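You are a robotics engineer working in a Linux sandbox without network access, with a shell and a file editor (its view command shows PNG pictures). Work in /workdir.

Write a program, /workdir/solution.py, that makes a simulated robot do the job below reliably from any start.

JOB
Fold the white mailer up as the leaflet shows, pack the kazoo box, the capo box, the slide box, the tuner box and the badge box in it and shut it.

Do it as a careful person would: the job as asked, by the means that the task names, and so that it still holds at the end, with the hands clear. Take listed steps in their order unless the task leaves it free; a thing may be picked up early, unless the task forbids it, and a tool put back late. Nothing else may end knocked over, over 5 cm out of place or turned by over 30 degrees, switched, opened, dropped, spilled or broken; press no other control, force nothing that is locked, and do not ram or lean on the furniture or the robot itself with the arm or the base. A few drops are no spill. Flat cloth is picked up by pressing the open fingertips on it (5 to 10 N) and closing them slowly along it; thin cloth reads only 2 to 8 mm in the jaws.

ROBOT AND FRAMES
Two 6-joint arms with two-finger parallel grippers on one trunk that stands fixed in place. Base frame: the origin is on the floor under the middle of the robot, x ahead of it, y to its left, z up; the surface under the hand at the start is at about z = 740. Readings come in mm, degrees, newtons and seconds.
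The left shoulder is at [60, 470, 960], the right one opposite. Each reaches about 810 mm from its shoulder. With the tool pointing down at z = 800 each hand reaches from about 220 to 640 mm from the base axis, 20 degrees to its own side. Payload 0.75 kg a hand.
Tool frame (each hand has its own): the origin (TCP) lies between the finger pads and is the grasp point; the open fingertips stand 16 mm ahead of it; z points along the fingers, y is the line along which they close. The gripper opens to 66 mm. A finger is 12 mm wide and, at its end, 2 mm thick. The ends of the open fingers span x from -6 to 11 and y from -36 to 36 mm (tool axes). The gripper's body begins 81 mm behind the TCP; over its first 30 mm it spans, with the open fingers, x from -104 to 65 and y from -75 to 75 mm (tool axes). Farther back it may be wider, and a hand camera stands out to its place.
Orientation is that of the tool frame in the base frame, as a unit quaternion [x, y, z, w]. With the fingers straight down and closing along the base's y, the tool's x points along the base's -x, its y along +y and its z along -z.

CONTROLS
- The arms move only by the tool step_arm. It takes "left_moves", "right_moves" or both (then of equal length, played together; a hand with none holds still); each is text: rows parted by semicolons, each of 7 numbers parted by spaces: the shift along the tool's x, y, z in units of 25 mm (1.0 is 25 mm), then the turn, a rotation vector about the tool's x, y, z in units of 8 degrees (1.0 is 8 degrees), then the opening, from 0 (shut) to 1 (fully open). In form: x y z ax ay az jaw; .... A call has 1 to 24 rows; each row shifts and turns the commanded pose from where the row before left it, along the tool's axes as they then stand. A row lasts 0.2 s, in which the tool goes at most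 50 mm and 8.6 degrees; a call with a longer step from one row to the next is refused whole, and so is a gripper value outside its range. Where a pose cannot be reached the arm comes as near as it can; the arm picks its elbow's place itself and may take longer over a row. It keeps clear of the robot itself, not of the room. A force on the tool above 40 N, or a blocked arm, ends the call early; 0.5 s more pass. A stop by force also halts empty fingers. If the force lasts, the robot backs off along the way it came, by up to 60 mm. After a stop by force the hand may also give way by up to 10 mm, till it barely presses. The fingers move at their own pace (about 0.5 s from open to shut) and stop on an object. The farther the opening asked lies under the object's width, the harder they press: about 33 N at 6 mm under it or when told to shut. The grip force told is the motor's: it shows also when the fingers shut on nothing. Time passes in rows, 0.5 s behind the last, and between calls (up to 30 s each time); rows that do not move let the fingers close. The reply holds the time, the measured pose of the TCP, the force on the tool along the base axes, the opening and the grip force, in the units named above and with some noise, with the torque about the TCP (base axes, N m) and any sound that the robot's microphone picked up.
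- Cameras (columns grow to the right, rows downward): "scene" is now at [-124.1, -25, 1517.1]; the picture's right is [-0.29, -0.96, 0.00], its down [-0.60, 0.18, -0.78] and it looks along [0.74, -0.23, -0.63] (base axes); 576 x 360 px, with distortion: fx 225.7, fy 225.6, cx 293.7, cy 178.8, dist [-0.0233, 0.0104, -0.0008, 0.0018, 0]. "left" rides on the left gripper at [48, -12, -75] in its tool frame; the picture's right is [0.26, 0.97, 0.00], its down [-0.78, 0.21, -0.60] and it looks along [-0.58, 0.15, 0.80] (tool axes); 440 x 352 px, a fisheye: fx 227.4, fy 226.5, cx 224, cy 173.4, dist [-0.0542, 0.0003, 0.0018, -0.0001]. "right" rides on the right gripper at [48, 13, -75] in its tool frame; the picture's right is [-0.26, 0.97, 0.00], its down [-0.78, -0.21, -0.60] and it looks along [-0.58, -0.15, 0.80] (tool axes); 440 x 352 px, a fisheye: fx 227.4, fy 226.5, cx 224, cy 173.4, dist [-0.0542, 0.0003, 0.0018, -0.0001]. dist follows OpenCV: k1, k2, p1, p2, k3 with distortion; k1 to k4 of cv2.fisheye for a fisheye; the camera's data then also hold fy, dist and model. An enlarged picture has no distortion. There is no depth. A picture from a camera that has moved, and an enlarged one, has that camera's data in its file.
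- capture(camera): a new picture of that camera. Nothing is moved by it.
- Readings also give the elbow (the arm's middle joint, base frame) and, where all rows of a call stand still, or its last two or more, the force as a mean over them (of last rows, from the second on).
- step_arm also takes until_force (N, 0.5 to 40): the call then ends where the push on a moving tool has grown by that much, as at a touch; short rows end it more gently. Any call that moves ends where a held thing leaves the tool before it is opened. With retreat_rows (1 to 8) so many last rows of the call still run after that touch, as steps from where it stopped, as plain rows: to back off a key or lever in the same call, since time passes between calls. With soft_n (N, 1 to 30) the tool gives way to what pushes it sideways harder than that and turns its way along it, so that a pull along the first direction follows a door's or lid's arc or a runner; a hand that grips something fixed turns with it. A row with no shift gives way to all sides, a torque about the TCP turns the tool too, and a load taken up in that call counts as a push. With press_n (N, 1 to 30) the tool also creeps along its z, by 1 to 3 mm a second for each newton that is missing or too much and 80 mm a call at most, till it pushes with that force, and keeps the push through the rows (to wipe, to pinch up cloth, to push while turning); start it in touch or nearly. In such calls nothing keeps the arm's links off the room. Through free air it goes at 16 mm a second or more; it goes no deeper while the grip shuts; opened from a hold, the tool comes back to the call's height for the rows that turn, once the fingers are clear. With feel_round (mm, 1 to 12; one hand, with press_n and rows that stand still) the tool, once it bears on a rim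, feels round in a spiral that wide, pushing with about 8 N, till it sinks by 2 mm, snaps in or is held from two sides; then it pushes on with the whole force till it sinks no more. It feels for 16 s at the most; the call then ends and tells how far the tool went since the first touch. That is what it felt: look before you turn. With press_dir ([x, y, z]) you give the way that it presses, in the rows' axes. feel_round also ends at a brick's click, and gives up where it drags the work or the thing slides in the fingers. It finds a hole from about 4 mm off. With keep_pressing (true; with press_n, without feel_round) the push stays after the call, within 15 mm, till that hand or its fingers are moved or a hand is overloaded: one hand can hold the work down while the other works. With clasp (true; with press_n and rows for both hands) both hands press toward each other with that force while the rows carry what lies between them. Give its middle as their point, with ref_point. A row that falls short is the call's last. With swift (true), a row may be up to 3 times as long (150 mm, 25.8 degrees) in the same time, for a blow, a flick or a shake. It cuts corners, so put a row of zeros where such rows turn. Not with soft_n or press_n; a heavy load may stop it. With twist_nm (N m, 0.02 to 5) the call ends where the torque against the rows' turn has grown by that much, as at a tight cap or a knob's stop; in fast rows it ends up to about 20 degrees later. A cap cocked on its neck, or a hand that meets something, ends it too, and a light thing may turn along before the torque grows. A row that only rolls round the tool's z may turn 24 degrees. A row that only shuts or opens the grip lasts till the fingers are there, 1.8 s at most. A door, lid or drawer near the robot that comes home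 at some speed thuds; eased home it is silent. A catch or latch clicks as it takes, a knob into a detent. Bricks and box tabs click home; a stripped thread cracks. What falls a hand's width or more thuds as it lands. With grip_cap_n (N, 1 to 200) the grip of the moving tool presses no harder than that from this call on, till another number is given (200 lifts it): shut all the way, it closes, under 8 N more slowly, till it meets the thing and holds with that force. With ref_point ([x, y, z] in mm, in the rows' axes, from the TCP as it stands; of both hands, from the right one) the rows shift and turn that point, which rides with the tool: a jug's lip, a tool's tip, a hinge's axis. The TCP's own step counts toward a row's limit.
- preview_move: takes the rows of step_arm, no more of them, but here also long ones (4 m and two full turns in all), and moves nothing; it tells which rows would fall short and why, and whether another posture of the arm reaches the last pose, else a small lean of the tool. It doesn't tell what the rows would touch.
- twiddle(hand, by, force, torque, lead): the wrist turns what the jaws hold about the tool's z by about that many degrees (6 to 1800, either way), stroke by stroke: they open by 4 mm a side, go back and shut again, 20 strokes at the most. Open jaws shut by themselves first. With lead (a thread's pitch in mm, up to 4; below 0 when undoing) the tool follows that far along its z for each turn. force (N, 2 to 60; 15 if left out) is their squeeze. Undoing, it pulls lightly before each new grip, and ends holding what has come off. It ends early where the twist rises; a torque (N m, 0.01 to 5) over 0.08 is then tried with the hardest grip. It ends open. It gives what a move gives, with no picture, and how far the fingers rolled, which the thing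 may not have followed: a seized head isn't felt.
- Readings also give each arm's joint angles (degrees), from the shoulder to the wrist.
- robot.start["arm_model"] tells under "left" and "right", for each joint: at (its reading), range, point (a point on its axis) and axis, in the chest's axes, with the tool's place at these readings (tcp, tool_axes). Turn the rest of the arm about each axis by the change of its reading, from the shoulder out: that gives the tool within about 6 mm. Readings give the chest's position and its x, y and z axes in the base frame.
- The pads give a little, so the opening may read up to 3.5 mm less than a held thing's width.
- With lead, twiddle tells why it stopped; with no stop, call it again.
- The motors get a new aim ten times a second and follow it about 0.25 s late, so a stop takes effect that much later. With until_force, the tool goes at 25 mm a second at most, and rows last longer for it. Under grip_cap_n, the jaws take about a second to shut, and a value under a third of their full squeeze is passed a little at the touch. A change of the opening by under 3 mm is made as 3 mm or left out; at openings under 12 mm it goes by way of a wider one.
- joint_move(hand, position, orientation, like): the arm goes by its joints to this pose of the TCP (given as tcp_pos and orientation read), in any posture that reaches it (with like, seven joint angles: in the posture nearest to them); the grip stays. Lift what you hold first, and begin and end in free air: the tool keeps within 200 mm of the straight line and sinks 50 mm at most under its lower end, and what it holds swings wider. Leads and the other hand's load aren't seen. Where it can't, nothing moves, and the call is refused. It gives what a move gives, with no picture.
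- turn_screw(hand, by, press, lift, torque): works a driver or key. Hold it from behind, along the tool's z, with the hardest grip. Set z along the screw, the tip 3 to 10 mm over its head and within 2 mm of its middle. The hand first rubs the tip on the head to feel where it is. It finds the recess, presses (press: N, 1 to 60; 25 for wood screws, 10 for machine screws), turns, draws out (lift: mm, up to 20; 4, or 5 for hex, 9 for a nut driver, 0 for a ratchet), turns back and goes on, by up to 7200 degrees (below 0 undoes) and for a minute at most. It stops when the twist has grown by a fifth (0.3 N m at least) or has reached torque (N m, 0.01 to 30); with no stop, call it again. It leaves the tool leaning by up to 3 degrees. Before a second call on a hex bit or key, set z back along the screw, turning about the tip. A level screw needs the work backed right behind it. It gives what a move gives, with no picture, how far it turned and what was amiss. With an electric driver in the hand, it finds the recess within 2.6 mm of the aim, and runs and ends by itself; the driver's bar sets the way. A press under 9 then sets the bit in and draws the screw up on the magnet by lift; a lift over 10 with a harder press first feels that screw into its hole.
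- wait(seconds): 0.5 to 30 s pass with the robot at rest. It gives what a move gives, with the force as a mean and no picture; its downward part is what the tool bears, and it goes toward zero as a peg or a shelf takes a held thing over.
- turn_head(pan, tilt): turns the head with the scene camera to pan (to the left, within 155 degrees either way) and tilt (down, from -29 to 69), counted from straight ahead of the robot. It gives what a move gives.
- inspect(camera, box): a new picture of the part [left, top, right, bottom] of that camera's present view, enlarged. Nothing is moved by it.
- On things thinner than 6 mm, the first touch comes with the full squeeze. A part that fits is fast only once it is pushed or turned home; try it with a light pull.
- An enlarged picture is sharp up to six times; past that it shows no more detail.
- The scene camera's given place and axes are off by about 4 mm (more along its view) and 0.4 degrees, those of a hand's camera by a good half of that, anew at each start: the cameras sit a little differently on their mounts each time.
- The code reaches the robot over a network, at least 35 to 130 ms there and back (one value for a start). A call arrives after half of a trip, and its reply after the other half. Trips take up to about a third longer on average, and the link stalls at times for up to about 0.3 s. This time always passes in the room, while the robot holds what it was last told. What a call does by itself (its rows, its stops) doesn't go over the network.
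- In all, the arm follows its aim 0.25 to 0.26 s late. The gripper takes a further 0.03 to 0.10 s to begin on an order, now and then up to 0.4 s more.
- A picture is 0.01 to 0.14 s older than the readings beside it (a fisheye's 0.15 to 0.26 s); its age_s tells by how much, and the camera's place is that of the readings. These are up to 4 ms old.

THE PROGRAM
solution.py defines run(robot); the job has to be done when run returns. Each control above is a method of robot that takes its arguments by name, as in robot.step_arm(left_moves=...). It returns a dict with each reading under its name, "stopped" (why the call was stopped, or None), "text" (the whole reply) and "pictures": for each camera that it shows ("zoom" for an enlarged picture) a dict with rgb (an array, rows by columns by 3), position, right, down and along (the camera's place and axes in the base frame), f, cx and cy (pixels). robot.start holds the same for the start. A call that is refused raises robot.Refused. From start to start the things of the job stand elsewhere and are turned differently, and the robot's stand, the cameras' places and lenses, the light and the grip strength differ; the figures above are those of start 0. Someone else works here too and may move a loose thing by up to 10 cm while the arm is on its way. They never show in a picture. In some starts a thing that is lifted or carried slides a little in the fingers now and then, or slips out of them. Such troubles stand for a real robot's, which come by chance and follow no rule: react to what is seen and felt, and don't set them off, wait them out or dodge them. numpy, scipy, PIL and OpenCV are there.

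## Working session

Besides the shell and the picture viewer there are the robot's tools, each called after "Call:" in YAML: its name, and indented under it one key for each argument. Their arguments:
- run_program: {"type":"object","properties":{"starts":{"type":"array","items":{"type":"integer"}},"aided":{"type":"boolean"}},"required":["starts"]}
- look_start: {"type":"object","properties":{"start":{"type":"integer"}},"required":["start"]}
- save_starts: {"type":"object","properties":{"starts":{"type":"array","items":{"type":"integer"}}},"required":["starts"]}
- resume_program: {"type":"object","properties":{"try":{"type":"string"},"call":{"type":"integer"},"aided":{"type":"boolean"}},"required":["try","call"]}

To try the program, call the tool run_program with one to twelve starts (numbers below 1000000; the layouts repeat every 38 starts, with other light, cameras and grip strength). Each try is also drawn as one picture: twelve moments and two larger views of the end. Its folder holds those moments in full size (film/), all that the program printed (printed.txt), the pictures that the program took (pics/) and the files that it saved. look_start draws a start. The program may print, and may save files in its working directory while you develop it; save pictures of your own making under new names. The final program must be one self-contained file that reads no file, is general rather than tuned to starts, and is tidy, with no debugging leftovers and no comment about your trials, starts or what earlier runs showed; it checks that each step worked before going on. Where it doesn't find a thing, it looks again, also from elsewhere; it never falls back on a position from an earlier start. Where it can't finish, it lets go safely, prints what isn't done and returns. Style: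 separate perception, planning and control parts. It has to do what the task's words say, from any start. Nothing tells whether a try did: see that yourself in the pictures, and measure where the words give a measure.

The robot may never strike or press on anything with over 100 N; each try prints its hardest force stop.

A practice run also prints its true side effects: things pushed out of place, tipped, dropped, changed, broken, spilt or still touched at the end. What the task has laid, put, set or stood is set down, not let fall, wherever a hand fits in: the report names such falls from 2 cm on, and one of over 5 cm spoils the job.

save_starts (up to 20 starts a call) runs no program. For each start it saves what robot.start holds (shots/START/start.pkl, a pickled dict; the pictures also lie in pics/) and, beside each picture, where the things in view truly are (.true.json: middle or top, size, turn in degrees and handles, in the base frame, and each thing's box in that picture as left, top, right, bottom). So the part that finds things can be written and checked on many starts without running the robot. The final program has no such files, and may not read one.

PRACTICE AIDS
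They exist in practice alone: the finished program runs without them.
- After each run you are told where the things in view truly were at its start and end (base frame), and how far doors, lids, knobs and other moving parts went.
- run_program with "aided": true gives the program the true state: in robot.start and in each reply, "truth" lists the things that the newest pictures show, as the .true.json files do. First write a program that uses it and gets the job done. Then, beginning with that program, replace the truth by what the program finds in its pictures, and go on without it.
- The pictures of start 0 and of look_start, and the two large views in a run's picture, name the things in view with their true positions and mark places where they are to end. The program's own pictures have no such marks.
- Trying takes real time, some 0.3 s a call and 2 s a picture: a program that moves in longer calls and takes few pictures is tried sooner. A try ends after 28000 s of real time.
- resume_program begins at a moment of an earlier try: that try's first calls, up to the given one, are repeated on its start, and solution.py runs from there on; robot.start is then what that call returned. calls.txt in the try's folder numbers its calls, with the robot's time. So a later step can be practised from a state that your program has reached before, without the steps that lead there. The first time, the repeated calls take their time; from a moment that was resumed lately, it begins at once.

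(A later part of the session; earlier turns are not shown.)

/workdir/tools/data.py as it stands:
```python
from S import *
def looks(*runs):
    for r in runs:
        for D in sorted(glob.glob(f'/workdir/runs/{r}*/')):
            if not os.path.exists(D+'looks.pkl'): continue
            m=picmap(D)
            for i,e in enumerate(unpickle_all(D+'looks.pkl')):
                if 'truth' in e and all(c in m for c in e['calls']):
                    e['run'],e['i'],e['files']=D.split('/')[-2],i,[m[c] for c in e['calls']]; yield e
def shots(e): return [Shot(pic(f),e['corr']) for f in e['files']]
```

```bash
cd /workdir; cat tools/tb.py; cat tools/ed.py; cat src/zz_exp.py | head -50; cat src/e3_stations.py; ls runs | tail -30
```

```text
from tr import *
def boxes(*runs):
    for r in runs:
        for D in sorted(glob.glob(f'/workdir/runs/{r}*/')):
            if not os.path.exists(D+'boxes.pkl'): continue
            m=picmap(D); fx=D+'fixed.pkl'; sv=pickle.load(open(fx,'rb'))[0] if os.path.exists(fx) else layout(int(D.split('start')[1][:-1]))[1]
            for i,e in enumerate(unpickle_all(D+'boxes.pkl')):
                if 'truth' in e and e['until'] in m: e.update(run=D.split('/')[-2],i=i,files=[m[e['until']]],board=sv.board); yield e
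def bfit(e):
    t=time.process_time(); v=views(e)[0]; F=BoxFinder(v,[i for i in ITEMS if i.name==e['item']][0],e['mailer'],e['board'],[b for n,b in e['boxes'].items() if n!=e['item']]); b,F.merit=F.find(); T=e['truth']
    im=v.shot.rgb[...,::-1].astype('u1').copy(); c=v.shot.project(T.pose[:3,3]+Z*10).astype(int)
    if b: dots(im,v.shot.project(apply(b.pose,(CUBE_CORNERS+[0,0,.5])*b.size)),(0,255,0))
    im=cv2.copyMakeBorder(im,100,100,110,110,0)[max(c[1],0):c[1]+200,max(c[0],0):c[0]+220]; cv2.putText(im,'%s %d %.2f'%(e['run'][9:],e['i'],F.merit),(2,12),0,.45,(0,255,255))
    return e['run'],e['i'],e['item'],b and b.distance_from(T),b and (b.pose-T.pose)[:3,3],F.merit,time.process_time()-t,im,b and (b.size[2]!=T.size[2] or b.pose[2,2]<.999)
if __name__=='__main__':
    cv2.setNumThreads(1); E=list(boxes(*sys.argv[1].split(',')))
    with mp.Pool(2) as P: R=P.map(bfit,E,2)
    ok=[r for r in R if r[3] is not None]; print(len(R),len(ok),'t %.1f'%np.mean([r[6] for r in R]),'dist',np.percentile([r[3] for r in ok],[50,90,100]),'bias',np.median([r[4] for r in ok],0))
    for it in ITEMS: print(it.name,np.percentile([r[5] for r in ok if r[2]==it.name],[0,10,50]).round(2).tolist())
    bad=[r for r in R if r[3] is None or r[3]>4 or r[8] or r[5]<.62]; print(len(bad),[(r[0][9:],r[1],r[2][:3],r[3] and round(r[3]),r[8]) for r in bad[:24]])
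    if bad: mont([r[7] for r in bad[:24]],'/workdir/view/a.png',8)
def sub(p,*pairs):
    p='/workdir/src/'+p.removesuffix('.py')+'.py'; s=open(p).read()
    for a,b in zip(pairs[::2],pairs[1::2]):
        assert s.count(a)==1,(p,a,s.count(a)); s=s.replace(a,b)
    open(p,'w').write(s)
def between(p,a,b,new):
    """replaces from the start of a up to (not including) b; b=None: to the end"""
    p='/workdir/src/'+p.removesuffix('.py')+'.py'; s=open(p).read(); assert s.count(a)==1,(p,a,s.count(a)); i=s.index(a); j=len(s) if b is None else s.index(b,i+1)
    open(p,'w').write(s[:i]+new+s[j:])
def trace(method, hinge, rows=24, truth=()):
    """log the right hand's state after every step_arm inside a method"""
    f = getattr(Job, method)
    def g(w, *a, **k):
        call = Rig.call; Rig.ROWS_PER_CALL = rows
        def c(rig, name, **kw):
            r = call(rig, name, **kw)
            if name == 'step_arm':
                F = w.mailer.pose @ hinge_frame(hinge or a[0]); P = inverse(F) @ rig.pose(RIGHT); d = rig.opening(RIGHT)
                t = sorted([apply(P, fingertip(s, d))[[0, 2]] for s in (1, -1)], key=lambda p: -p[0]); x = ''
                if truth and t[0][1] < 45:
                    call(rig, 'capture', camera='right'); T = DEV['truth']; x = ' '.join('%.0f' % T[truth_name(n)]['now'] for n in truth) + ' tilt %.0f' % T['white mailer']['tilt']
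                if t[0][1] < 45: note('    %d lean %.1f in %s out %s d %.1f g %.0f F %s %s' % (DEV['n'], atand(-P[0, 2], -P[2, 2]), t[0], t[1], d, r['right_finger_force'], np.round(F[:3, :3].T @ r['right_contact_force']), x))
            return r
        Rig.call = c
        try: return f(w, *a, **k)
        finally: Rig.call = call; Rig.ROWS_PER_CALL = 24
    setattr(Job, method, g)
def only(rounds):
    Job.MOST_ROUNDS = rounds
def film(method, names, skip=0, rows=24):
    """a scene zoom and the true angles after every longer step_arm inside a method"""
    f = getattr(Job, method)
    def g(w, *a, **k):
        call = Rig.call; n = [0]; Rig.ROWS_PER_CALL = rows
        def c(rig, name, **kw):
            r = call(rig, name, **kw)
            if name == 'step_arm' and max(str(v).count(';') for v in kw.values()) > 0:
                n[0] += 1
                if n[0] > skip:
                    Rig.call = call; w.zoom(apply(w.mailer.pose, grid((-130, 130), (-150, 200), (0, 200))), 0); Rig.call = c; T = DEV['truth']; m = T['white mailer']
                    I = inverse(w.mailer.pose)
                    note('   ', DEV['n'], 'at', np.round(m['centre'][:2]), 'yaw %.0f tilt %.0f' % (m['yaw'] % 360, m['tilt']), ' '.join('%s=%.0f' % (SHORT[n], T[truth_name(n)]['now']) for n in names if DEV['when'].get(truth_name(n)) == DEV['n']),
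                         *['%s %s F%s' % (h[0], np.round(apply(I @ rig.pose(h), TIP)), np.round(I[:3, :3] @ r[h + '_contact_force'])) for h in SIDE])
            return r
        Rig.call = c
        try: return f(w, *a, **k)
        finally: Rig.call = call; Rig.ROWS_PER_CALL = 24
    setattr(Job, method, g)
def spoil_closing():
    f = Job.tuck_flap; n = [0]
    def g(w, push, tuck):
        n[0] += 1
        if n[0] == 1: raise Setback('dev')
        if n[0] > 2: return f(w, push, tuck)
        w.rig.line(LEFT, tuck.point(-150, 50), tuck.point(-150, 112)); w.rig.line(RIGHT, push.astride(72), push.astride(86), step=2.5); w.rig.line(LEFT, tuck.point(-105, 112))
    Job.tuck_flap = g
# ======================================================================================================
# Planning: where the mailer has to lie for each step
# ======================================================================================================

@dataclass
class Crease:
    """How a panel is folded by straddling its hinge."""
    panel: str
    length: float
    enough: float           # rest angle to reach
    overbend: float         # angle to which it is pushed for that
    squeeze: float          # N on the edge while lifting
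    first_lean: float = 33
    lean: float = 52
    widest_pin: float = 14

    def gain(self, angle):
        """By how much a stroke raises the rest angle."""
        return np.interp(angle, [0, 20, 45, self.enough + 5], [13, 16, 20, 2])


CREASES = {crease.panel: crease for crease in (
    [Crease(f'{side} wall', SIDE_LENGTH, 70, 155, 12.5) for side in SIDES]
    + [Crease(f'{side} wing', WING_LENGTH, 86, 172, 7.5) for side in SIDES]
    + [Crease('flap', FLAP_LENGTH, 66, 140, 11), Crease('wall top', 56, 18, 0, 7.5, 45, 45, 5.5)])}
EAR_FOLDED, EAR_SQUARE, BACK_WALL_CREASED, LID_STUCK, LID_SHUT, FLAP_TUCKED = 60, 86, 18, 70, 86, 70
SLIDES = (0, 45, 90)
FOOTING = np.array([(-85, -75, 0), (85, -75, 0), (-60, 110, 0), (60, 110, 0.0)])


def roll_strokes(angles, slide):
    grip = WallGrip('near', 55, min(angles['near wall'] - 3, 75), [np.eye(4), shift(y=-slide)], 92)
    grip.variants = [(1, 25)]
    return [grip, FrontRoll(angles['wall top'] + angles['inner wall'], slide), TuckIn(slide)]


@dataclass
class Task:
    """What a step asks of the mailer's place."""
    ways: list              # alternatives, each a list of strokes
    footing: np.ndarray = field(default_factory=lambda: FOOTING)    # points that need the table under them

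    def way_merits(self, arms, room, places):
        poses = lying(places)
        return np.array([np.min([stroke.merits(arms, room, poses).max(1) for stroke in way], 0) - 0.5 * i
                         for i, way in enumerate(self.ways)])

    def leeway(self, arms, room, places, angles):
        """The leeway of hands and card at each place."""
        leeway = np.minimum(card_leeway(room, places, angles), room.inset(apply(lying(places), self.footing)).min(1) / 2)
        hopeful = leeway > -5
        leeway[~hopeful] = -50
        if hopeful.any():
            leeway[hopeful] = np.minimum(leeway[hopeful], self.way_merits(arms, room, places[hopeful]).max(0))
        return leeway


def card_leeway(room, places, angles):
    rims = shell(angles, rims_only=True)
    return in_batches(lambda some: room.clearance(apply(lying(some), rims)).min(1), places) / 2


def folding_task(name, angles):
    crease, now = CREASES[name], angles[name]
    stages = [now] + [angle for angle in (30, 55, 74) if now + 5 < angle < crease.enough + 4]
    fingers = grid([-crease.length - 8 if now < Straddle.FLAT else 0, 40], (-10, 10), [0])
    return Task([[Straddle(crease, angle) for angle in stages]], np.vstack([FOOTING, apply(hinge_frame(name), fingers)]))


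def task_for(step, angles):
    if step in CREASES:
        return folding_task(step, angles)
    if step.endswith('ear'):
        return Task([[EarRoll(*step.split()[:2], angles)]])
    if step == 'front wall':
        return Task([roll_strokes(angles, slide) for slide in SLIDES])
    if step == 'latch':
        return Task([[TuckIn()]])
    if step == 'back wall':
        return Task([[Clamp(), LidLift(angles)] + [EarFlatten(side, 70) for side in SIDES]])
    return Task([[Packing()] if step == 'packing' else [LidPush(), FlapTuck()]])


LATCHED = {'front wall': 90, 'wall top': 80, 'inner wall': 100, 'near wall': 89, 'far wall': 89,
           'near front ear': 90, 'far front ear': 90}
# The steps in their order, with the angles at which each leaves the card.
AGENDA = {
    'near wall': {'near wall': 75}, 'far wall': {'far wall': 75},
    'far front ear': {'far front ear': 75}, 'far back ear': {'far back ear': 75},
    'near front ear': {'near front ear': 75}, 'near back ear': {'near back ear': 75},
    'wall top': {'wall top': 22},
    'front wall': {**LATCHED, 'wall top': 72, 'inner wall': 108},
    'latch': LATCHED,
    'far wing': {'far wing': 90}, 'near wing': {'near wing': 90}, 'flap': {'flap': 70},
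    'back wall': {'back wall': 30, 'flap': 66, 'near back ear': 90, 'far back ear': 90},
    'packing': {},
    'lid': {'back wall': 89, 'lid': 92, 'flap': 88}}
LID_PARTS = ('far wing', 'near wing', 'flap')
# Steps of one stage may be taken in any order.
STAGE = {step: stage for step in AGENDA for stage in ('near wall', 'far wall', 'ear', 'wing') if step.endswith(stage)}
STAGE['far wall'] = 'near wall'


@dataclass
class Move:
    worth: float
    leeway: float
    place: np.ndarray
    stroke: Stroke


class StationPlanner:
    """Chooses places for the mailer that suit a step, and as many of the following steps as may be."""
    PLACES = grid(span(290, 560, 15), span(-510, -90, 15), span(154, 214, 6))
    ENOUGH, GOOD = 1.0, 6.0
    WELL_IN_VIEW = -380

    def __init__(self, arms, survey):
        self.arms, self.tables = arms, {}
        self.full_room, self.cleared_room = Room(survey), Room(survey, BOARD_HEIGHT)

    def room(self, step):
        return self.cleared_room if step in ('packing', 'lid') else self.full_room

    def leeway(self, step, places, angles):
        return task_for(step, angles).leeway(self.arms, self.room(step), places, angles)

    def suits(self, step, mailer):
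        return self.leeway(step, mailer.place[None], mailer.angles)[0]

    def outlook(self, step, angles):
        """For every place, how many of the following steps could be done there too."""
        angles, count, still = dict(angles), 0, 1.0
        for name in list(AGENDA)[list(AGENDA).index(step):]:
            if name != step:
                if name not in self.tables:
                    self.tables[name] = self.leeway(name, self.PLACES, angles)
                still = np.minimum(still, np.clip(self.tables[name] / self.GOOD, 0, 1))
                count = count + still
            angles.update(AGENDA[name])
        return count

    @staticmethod
    def routes(room, mailer, goal, stopovers):
        """The freest ways to the goal, straight or by one of the stopovers, each with what it lacks of room."""
        detours = norm((stopovers - mailer.place) * [1, 1, 3]) + norm((stopovers - goal) * [1, 1, 3])
        middles = np.vstack([(mailer.place + goal) / 2, stopovers[np.argsort(detours)[:360:3]]])
        ways = np.concatenate([np.linspace(mailer.place, middles, 6, axis=1), np.linspace(middles, goal, 6, axis=1)[:, 1:]], 1)
        leeway = card_leeway(room, ways.reshape(-1, 3), mailer.angles).reshape(len(ways), -1)
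        lack = np.minimum(leeway.min(1) - min(leeway[0, 0] - 1.5, leeway[0, -1] - 1, 1), 0)
        return [(ways[i], lack[i]) for i in np.argsort(-lack, kind='stable')[:12]]

    def mover(self, room, mailer, route):
        """A bound stroke that takes the mailer along a route, and its leeway."""
        moves = inverse(mailer.pose) @ lying(route)
        strokes = [WallGrip(side, y, min(mailer.angles[f'{side} wall'] + 10, 89), moves)
                   for y in (15, -15, 45, -45) for side in SIDES if mailer.angles[f'{side} wall'] > 55]
        card = cKDTree(shell(mailer.angles))
        strokes = [stroke for stroke in strokes if stroke.keeps_off(card)] or [Drag(moves)]
        merits = [stroke.merits(self.arms, room, mailer.pose[None]).max() - 0.3 * i for i, stroke in enumerate(strokes)]
        return strokes[np.argmax(merits)].bind(self.arms, room, mailer.pose), max(merits)

    def choose(self, steps, mailer):
        """One of the steps, and the move that has to come before it, if any."""
        leeways = {step: self.suits(step, mailer) for step in steps}
        for step in sorted(steps, key=lambda step: mailer.angles.get(step, 0) < 5):
            if leeways[step] >= self.ENOUGH:
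                return step, None
        moves = {step: move for step in steps for move in [self.next_move(step, mailer)] if move}
        step = max(steps, key=leeways.get)
        if leeways[step] > -6 and all(move.leeway < leeways[step] + 2 for move in moves.values()):
            return step, None
        if not moves:
            raise Setback(f'there is no room to work on the {step}')
        return max(moves.items(), key=lambda pair: pair[1].worth)

    def next_move(self, step, mailer):
        """The best place for a step that the mailer can be taken to, or None."""
        room = self.room(step)
        can_turn = max(mailer.angles[f'{side} wall'] for side in SIDES) > 55
        places = self.PLACES if can_turn else np.unique(self.PLACES * [1, 1, 0] + Z * mailer.place[2], axis=0)
        leeway = self.leeway(step, places, mailer.angles)
        worth = 2 * np.minimum(leeway, self.GOOD) + 0.3 * leeway - 0.008 * norm((places - mailer.place) * [1, 1, 2])
        worth += 0.03 * np.minimum(places[:, 1] - self.WELL_IN_VIEW, 0) + (self.outlook(step, mailer.angles) if can_turn else 0)
        stopovers = places[card_leeway(room, places, mailer.angles) > 2]
        makeshift, least = None, -6
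        for i in np.argsort(-worth)[:15]:
            nearby = places[i] + (grid(span(-9, 9, 3), span(-9, 9, 4.5), span(-4, 4, 2) if can_turn else [0])
                                  if -8 < leeway[i] < self.GOOD else np.zeros((1, 3)))
            finer = self.leeway(step, nearby, mailer.angles)
            for route, lack in self.routes(room, mailer, nearby[finer.argmax()], stopovers) if finer.max() > least else []:
                stroke, merit = self.mover(room, mailer, route)
                tightest = min(merit, lack, finer.max())
                if tightest > least:
                    makeshift, least = Move(worth[i] + 2 * tightest, finer.max(), route[-1], stroke), tightest
                if tightest == 0:
                    return makeshift
        return makeshift
060_start6
061_start24
062_start21
062_start24
062_start6
063_start0
063_start21
063_start24
063_start7
064_start7
065_start7
066_start7
067_start7
068_start7
069_start24
070_start24
071_start24
072_start0
072_start11
072_start21
072_start6
073_start0
074_start0
075_start11
076_start6
077_start6
078_start11
079_start11
080_start0
081_start11
```

View /workdir/start0/pics/000_scene.png

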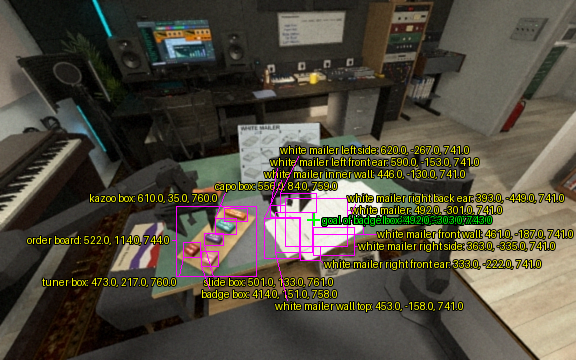

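```bash
cd /workdir/tools; export OMP_NUM_THREADS=1; cat > /tmp/a.py <<'E'
import glob,cv2,numpy as np
for r in ('072_start0','072_start21','072_start6'):
    for cam in ('right','left'):
        fs=sorted(glob.glob(f'/workdir/runs/{r}/pics/*_{cam}.png'))
        W=[]
        for f in fs[:16]:
            im=cv2.imread(f)[...,::-1].reshape(-1,3).astype(float); m=im.min(1); k=m>np.percentile(m,88)
            W.append(np.median(im[k],0).astype(int).tolist())
        print(r,cam,len(fs),W[1::2])
E
python3 /tmp/a.py; cat /workdir/runs/072_start0/notes.txt | head -12; grep -n "pack_next" -A9 /workdir/runs/072_start0/notes.txt | head -50; sed -n 1,60p tr.py
```

```text
072_start0 right 15 [[255, 255, 255], [254, 250, 232], [249, 245, 229], [224, 225, 219], [231, 227, 210], [254, 252, 238], [230, 223, 203]]
072_start0 left 15 [[255, 255, 250], [254, 253, 242], [255, 255, 254], [234, 221, 212], [255, 255, 253], [255, 254, 253], [252, 242, 225]]
072_start21 right 15 [[240, 248, 248], [255, 255, 255], [228, 223, 212], [235, 237, 230], [234, 240, 239], [238, 246, 246], [220, 217, 208]]
072_start21 left 15 [[255, 255, 255], [208, 194, 177], [242, 232, 220], [255, 255, 255], [232, 220, 213], [255, 253, 246], [247, 248, 243]]
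072_start6 right 15 [[226, 221, 206], [233, 229, 215], [235, 231, 216], [236, 232, 218], [250, 246, 231], [218, 212, 197], [226, 221, 207]]
072_start6 left 15 [[254, 252, 234], [234, 218, 200], [209, 191, 163], [169, 166, 144], [242, 204, 164], [158, 152, 145], [175, 171, 162]]
calibrated right [ 0.   0.4 -0.4  1.  -1.1 -2.2] @57
calibrated left [-1.1 -0.2 -0.   2.1 -0.6 -2.9] @103
  look 104 (496,-305,195.2)  
move_mailer [ 530.  -375.   195.2] @105 t=186
  look 107 (496,-305,195.1)  
  look 114 (528,-364,195.2)  
fold near wall @115 t=205
  look 117 (528,-364,195.3)  
  level -1.5
  look 139 (529,-363,195.3) nw=13 
fold near wall @140 t=235
  look 150 (535,-360,196.0) nw=31 
117:pack_next @775 t=1358
118-  box 776 kazoo box [612.5  31.1 231.3] 749.0 
119-  box 777 capo box [558.3  79.8 224.3] 749.0 
120-  box 778 slide box [503.1 128.6 233.3] 749.0 
121-  box 779 tuner box [474.7 212.5 225.3] 749.0 
122-  box 780 badge box [416.  146.2 232.3] 749.0 
123-  pick kazoo box right lean 45 to [ 542.6 -178.1  272.9] tray
124-  box 782 kazoo box [612.5  31.1 231.3] 749.0 
125-  look 790 (474,-177,183.0)  
126-  look 799 (483,-178,184.0)  
--
128:pack_next @801 t=1392
129-  box 802 capo box [558.3  79.8 224.3] 749.0 
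130-  pick capo box right lean 45 to [ 489.7 -209.1  274. ] tray
131-  box 805 capo box [558.3  79.8 224.3] 749.0 
132-  look 814 (483,-178,184.0)  
133-  look 823 (488,-173,182.6) nbe=82 fbe=86 
134-  box 825 capo box [ 495.6 -205.5  272.3] 743.0 
135:pack_next @825 t=1430
136-  box 826 slide box [503.1 128.6 233.3] 749.0 
137-  pick slide box left lean 24 to [415.   0. 240.] relay
138-  box 828 slide box [503.1 128.6 233.3] 749.0 
139:pack_next @841 t=1455
140-  box 842 slide box [413.6   0.2 240.3] 740.0 
141-  pick slide box right lean 12 to [ 428.2 -214.2   92.6] tray
142-  box 846 slide box [413.6   0.2 240.3] 740.0 
143-  look 853 (488,-173,182.6)  
144-  look 863 (485,-172,182.8)  
145-  box 865 slide box [ 421.6 -214.8   93.3] 743.0 
146:pack_next @865 t=1500
147-  box 866 tuner box [474.7 212.5 225.3] 749.0 
148-  pick tuner box left lean 0 to [390.   0. 270.] relay
149-  box 868 tuner box [474.7 212.5 225.3] 749.0 
150:pack_next @881 t=1527
151-  box 882 tuner box [389.7  -1.9 270.3] 740.0 
152-  pick tuner box right lean 0 to [ 421.9 -143.6  182.8] tray
153-  box 886 tuner box [389.7  -1.9 270.3] 740.0 
154-  look 896 (485,-172,182.8)  
155-  look 906 (485,-172,182.8)  
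156-  box 908 tuner box [ 420.3 -143.8  183.3] 743.0 
157:pack_next @908 t=1579
158-  box 909 badge box [416.  146.2 232.3] 749.0 
159-  pick badge box left lean 12 to [390. -25. 270.] relay
160-  box 912 badge box [416.  146.2 232.3] 749.0 
161:pack_next @925 t=1608
162-  box 926 badge box [389.8 -23.9 270.3] 740.0 
163-  pick badge box right lean 0 to [ 487.6 -134.3  272.8] tray
164-  box 929 badge box [389.8 -23.9 270.3] 740.0 
165-  look 937 (485,-172,182.8)  
166-  look 946 (485,-172,182.8)  
"""tr.py runs [every] [offset]: tracker on recorded looks"""
from data import *
import multiprocessing as mp
RIGID=('near wall','far wall','front wall','wall top','inner wall','near front ear','far front ear')
WH={}
def white(e):
    r=e['run']
    if r not in WH:
        s=r.split('start')[1]; e0=next(looks([x for x in ('072','063','060') if os.path.exists(f'/workdir/runs/{x}_start{s}/looks.pkl')][0]+'_start'+s))
        WH[r]=card_white(shots(e0)[0],e0['truth'])
    return WH[r]
def views(e):
    sp=[k.silhouette(q,o) for k,q,o in e['arms'].values()]; arms=[np.concatenate(x) for x in zip(*sp)]
    return [CardView(s,white(e),arms) for s in shots(e)]
def fit(e):
    ex=e['expected']; lat=ex.bend('wall top')>176 and ex.angles['front wall']>85 and e['truth'].bend('wall top')>176
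    if not hasattr(e['doubt'],'vague'): e['doubt'].vague=False
    V=views(e); F=MailerFit(ex,e['doubt'],RIGID if lat else ()); F.solve(V); F.wide=not F.found()
    if F.wide: F.search(V[0]); F.solve(V)
    return F
def draw(F,m=None,k=2):
    o=outline_of(m or F.mailer,F.views[0].shot.pose[:3,3],FINE_RIMS); o=o.part((o.weights>.1)&o.on_rim); ims=[]
    for v in F.views:
        im=cv2.resize(v.shot.rgb[...,::-1].astype('u1'),None,fx=k,fy=k,interpolation=cv2.INTER_CUBIC); val,kn=v.evidence(o); p=v.shot.project(o.points)
        dots(im,p[kn<.5],(255,128,0),k); dots(im,p[(kn>=.5)&(val>.2)],(0,200,0),k); dots(im,p[(kn>=.5)&(val<=.2)],(0,0,255),k); ims.append(im)
    return ims
def one(e):
    t=time.process_time(); F=fit(e); m,T=F.mailer,e['truth']; q,l,_=F.support()
    d=m.place-T.place; d[2]=wrap(d[2])
    A={n:m.bend(n)-T.bend(n) for n in HINGES if n not in e['stale'] and n!='inner wall' and not(n=='wall top' and 'inner wall' in e['stale'])}
    return dict(run=e['run'],i=e['i'],d=d,A=A,q=q,l=l,t=time.process_time()-t,T=T,m=m,former=list(e['doubt'].former),tilt=e['tilt'],flags='W'*F.wide+'L'*(not F.found())+'U'*(not F.clear()))
if __name__=='__main__':
    cv2.setNumThreads(1); E=list(looks(*sys.argv[1].split(',')))[int((sys.argv+[0,0])[3])::int((sys.argv+[1])[2])]
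    with mp.Pool(2) as P: R=P.map(one,E,4)
    pickle.dump(R,open('tr.pkl','wb')); D=np.array([r['d'] for r in R]); np.set_printoptions(precision=2)
    print(len(R),'t %.1f'%np.mean([r['t'] for r in R]),'place med',np.median(D,0),'p90',np.percentile(abs(D),90,0),'max',abs(D).max(0))
    print(' '.join('%s %.1f/%.1f/%.0f'%(SHORT[n],np.median(v),np.percentile(np.abs(v),90),np.abs(v).max()) for n in HINGES for v in [[r['A'][n] for r in R if n in r['A'] and r['T'].bend(n)>3]] if v))
    k=0
    for r in R:
        bad={SHORT[n]:'%.0f>%.0f(%.1f,%d)'%(r['T'].bend(n),r['m'].bend(n),r['q'][NAMES.index(n)],r['l'][NAMES.index(n)])+'*'*(n in r['former']) for n,a in r['A'].items() if abs(a)>(9 if 'ear' in n else 5)}
        if bad or norm(r['d'][:2])>3 or abs(r['d'][2])>1.2:
            k+=1
            if k<26: print(r['run'][:3],r['run'][9:],r['i'],r['d'].round(1),'Q %.2f L %d'%((r['q']*r['l']).sum()/r['l'].sum(),r['l'].sum()),' '.join(a+b for a,b in bad.items()),'tilt'*bool(r['tilt']),r['flags'])
    print('bad',k,'flags',' '.join(r['run'][9:]+':%d'%r['i']+r['flags'] for r in R if r['flags']))
```

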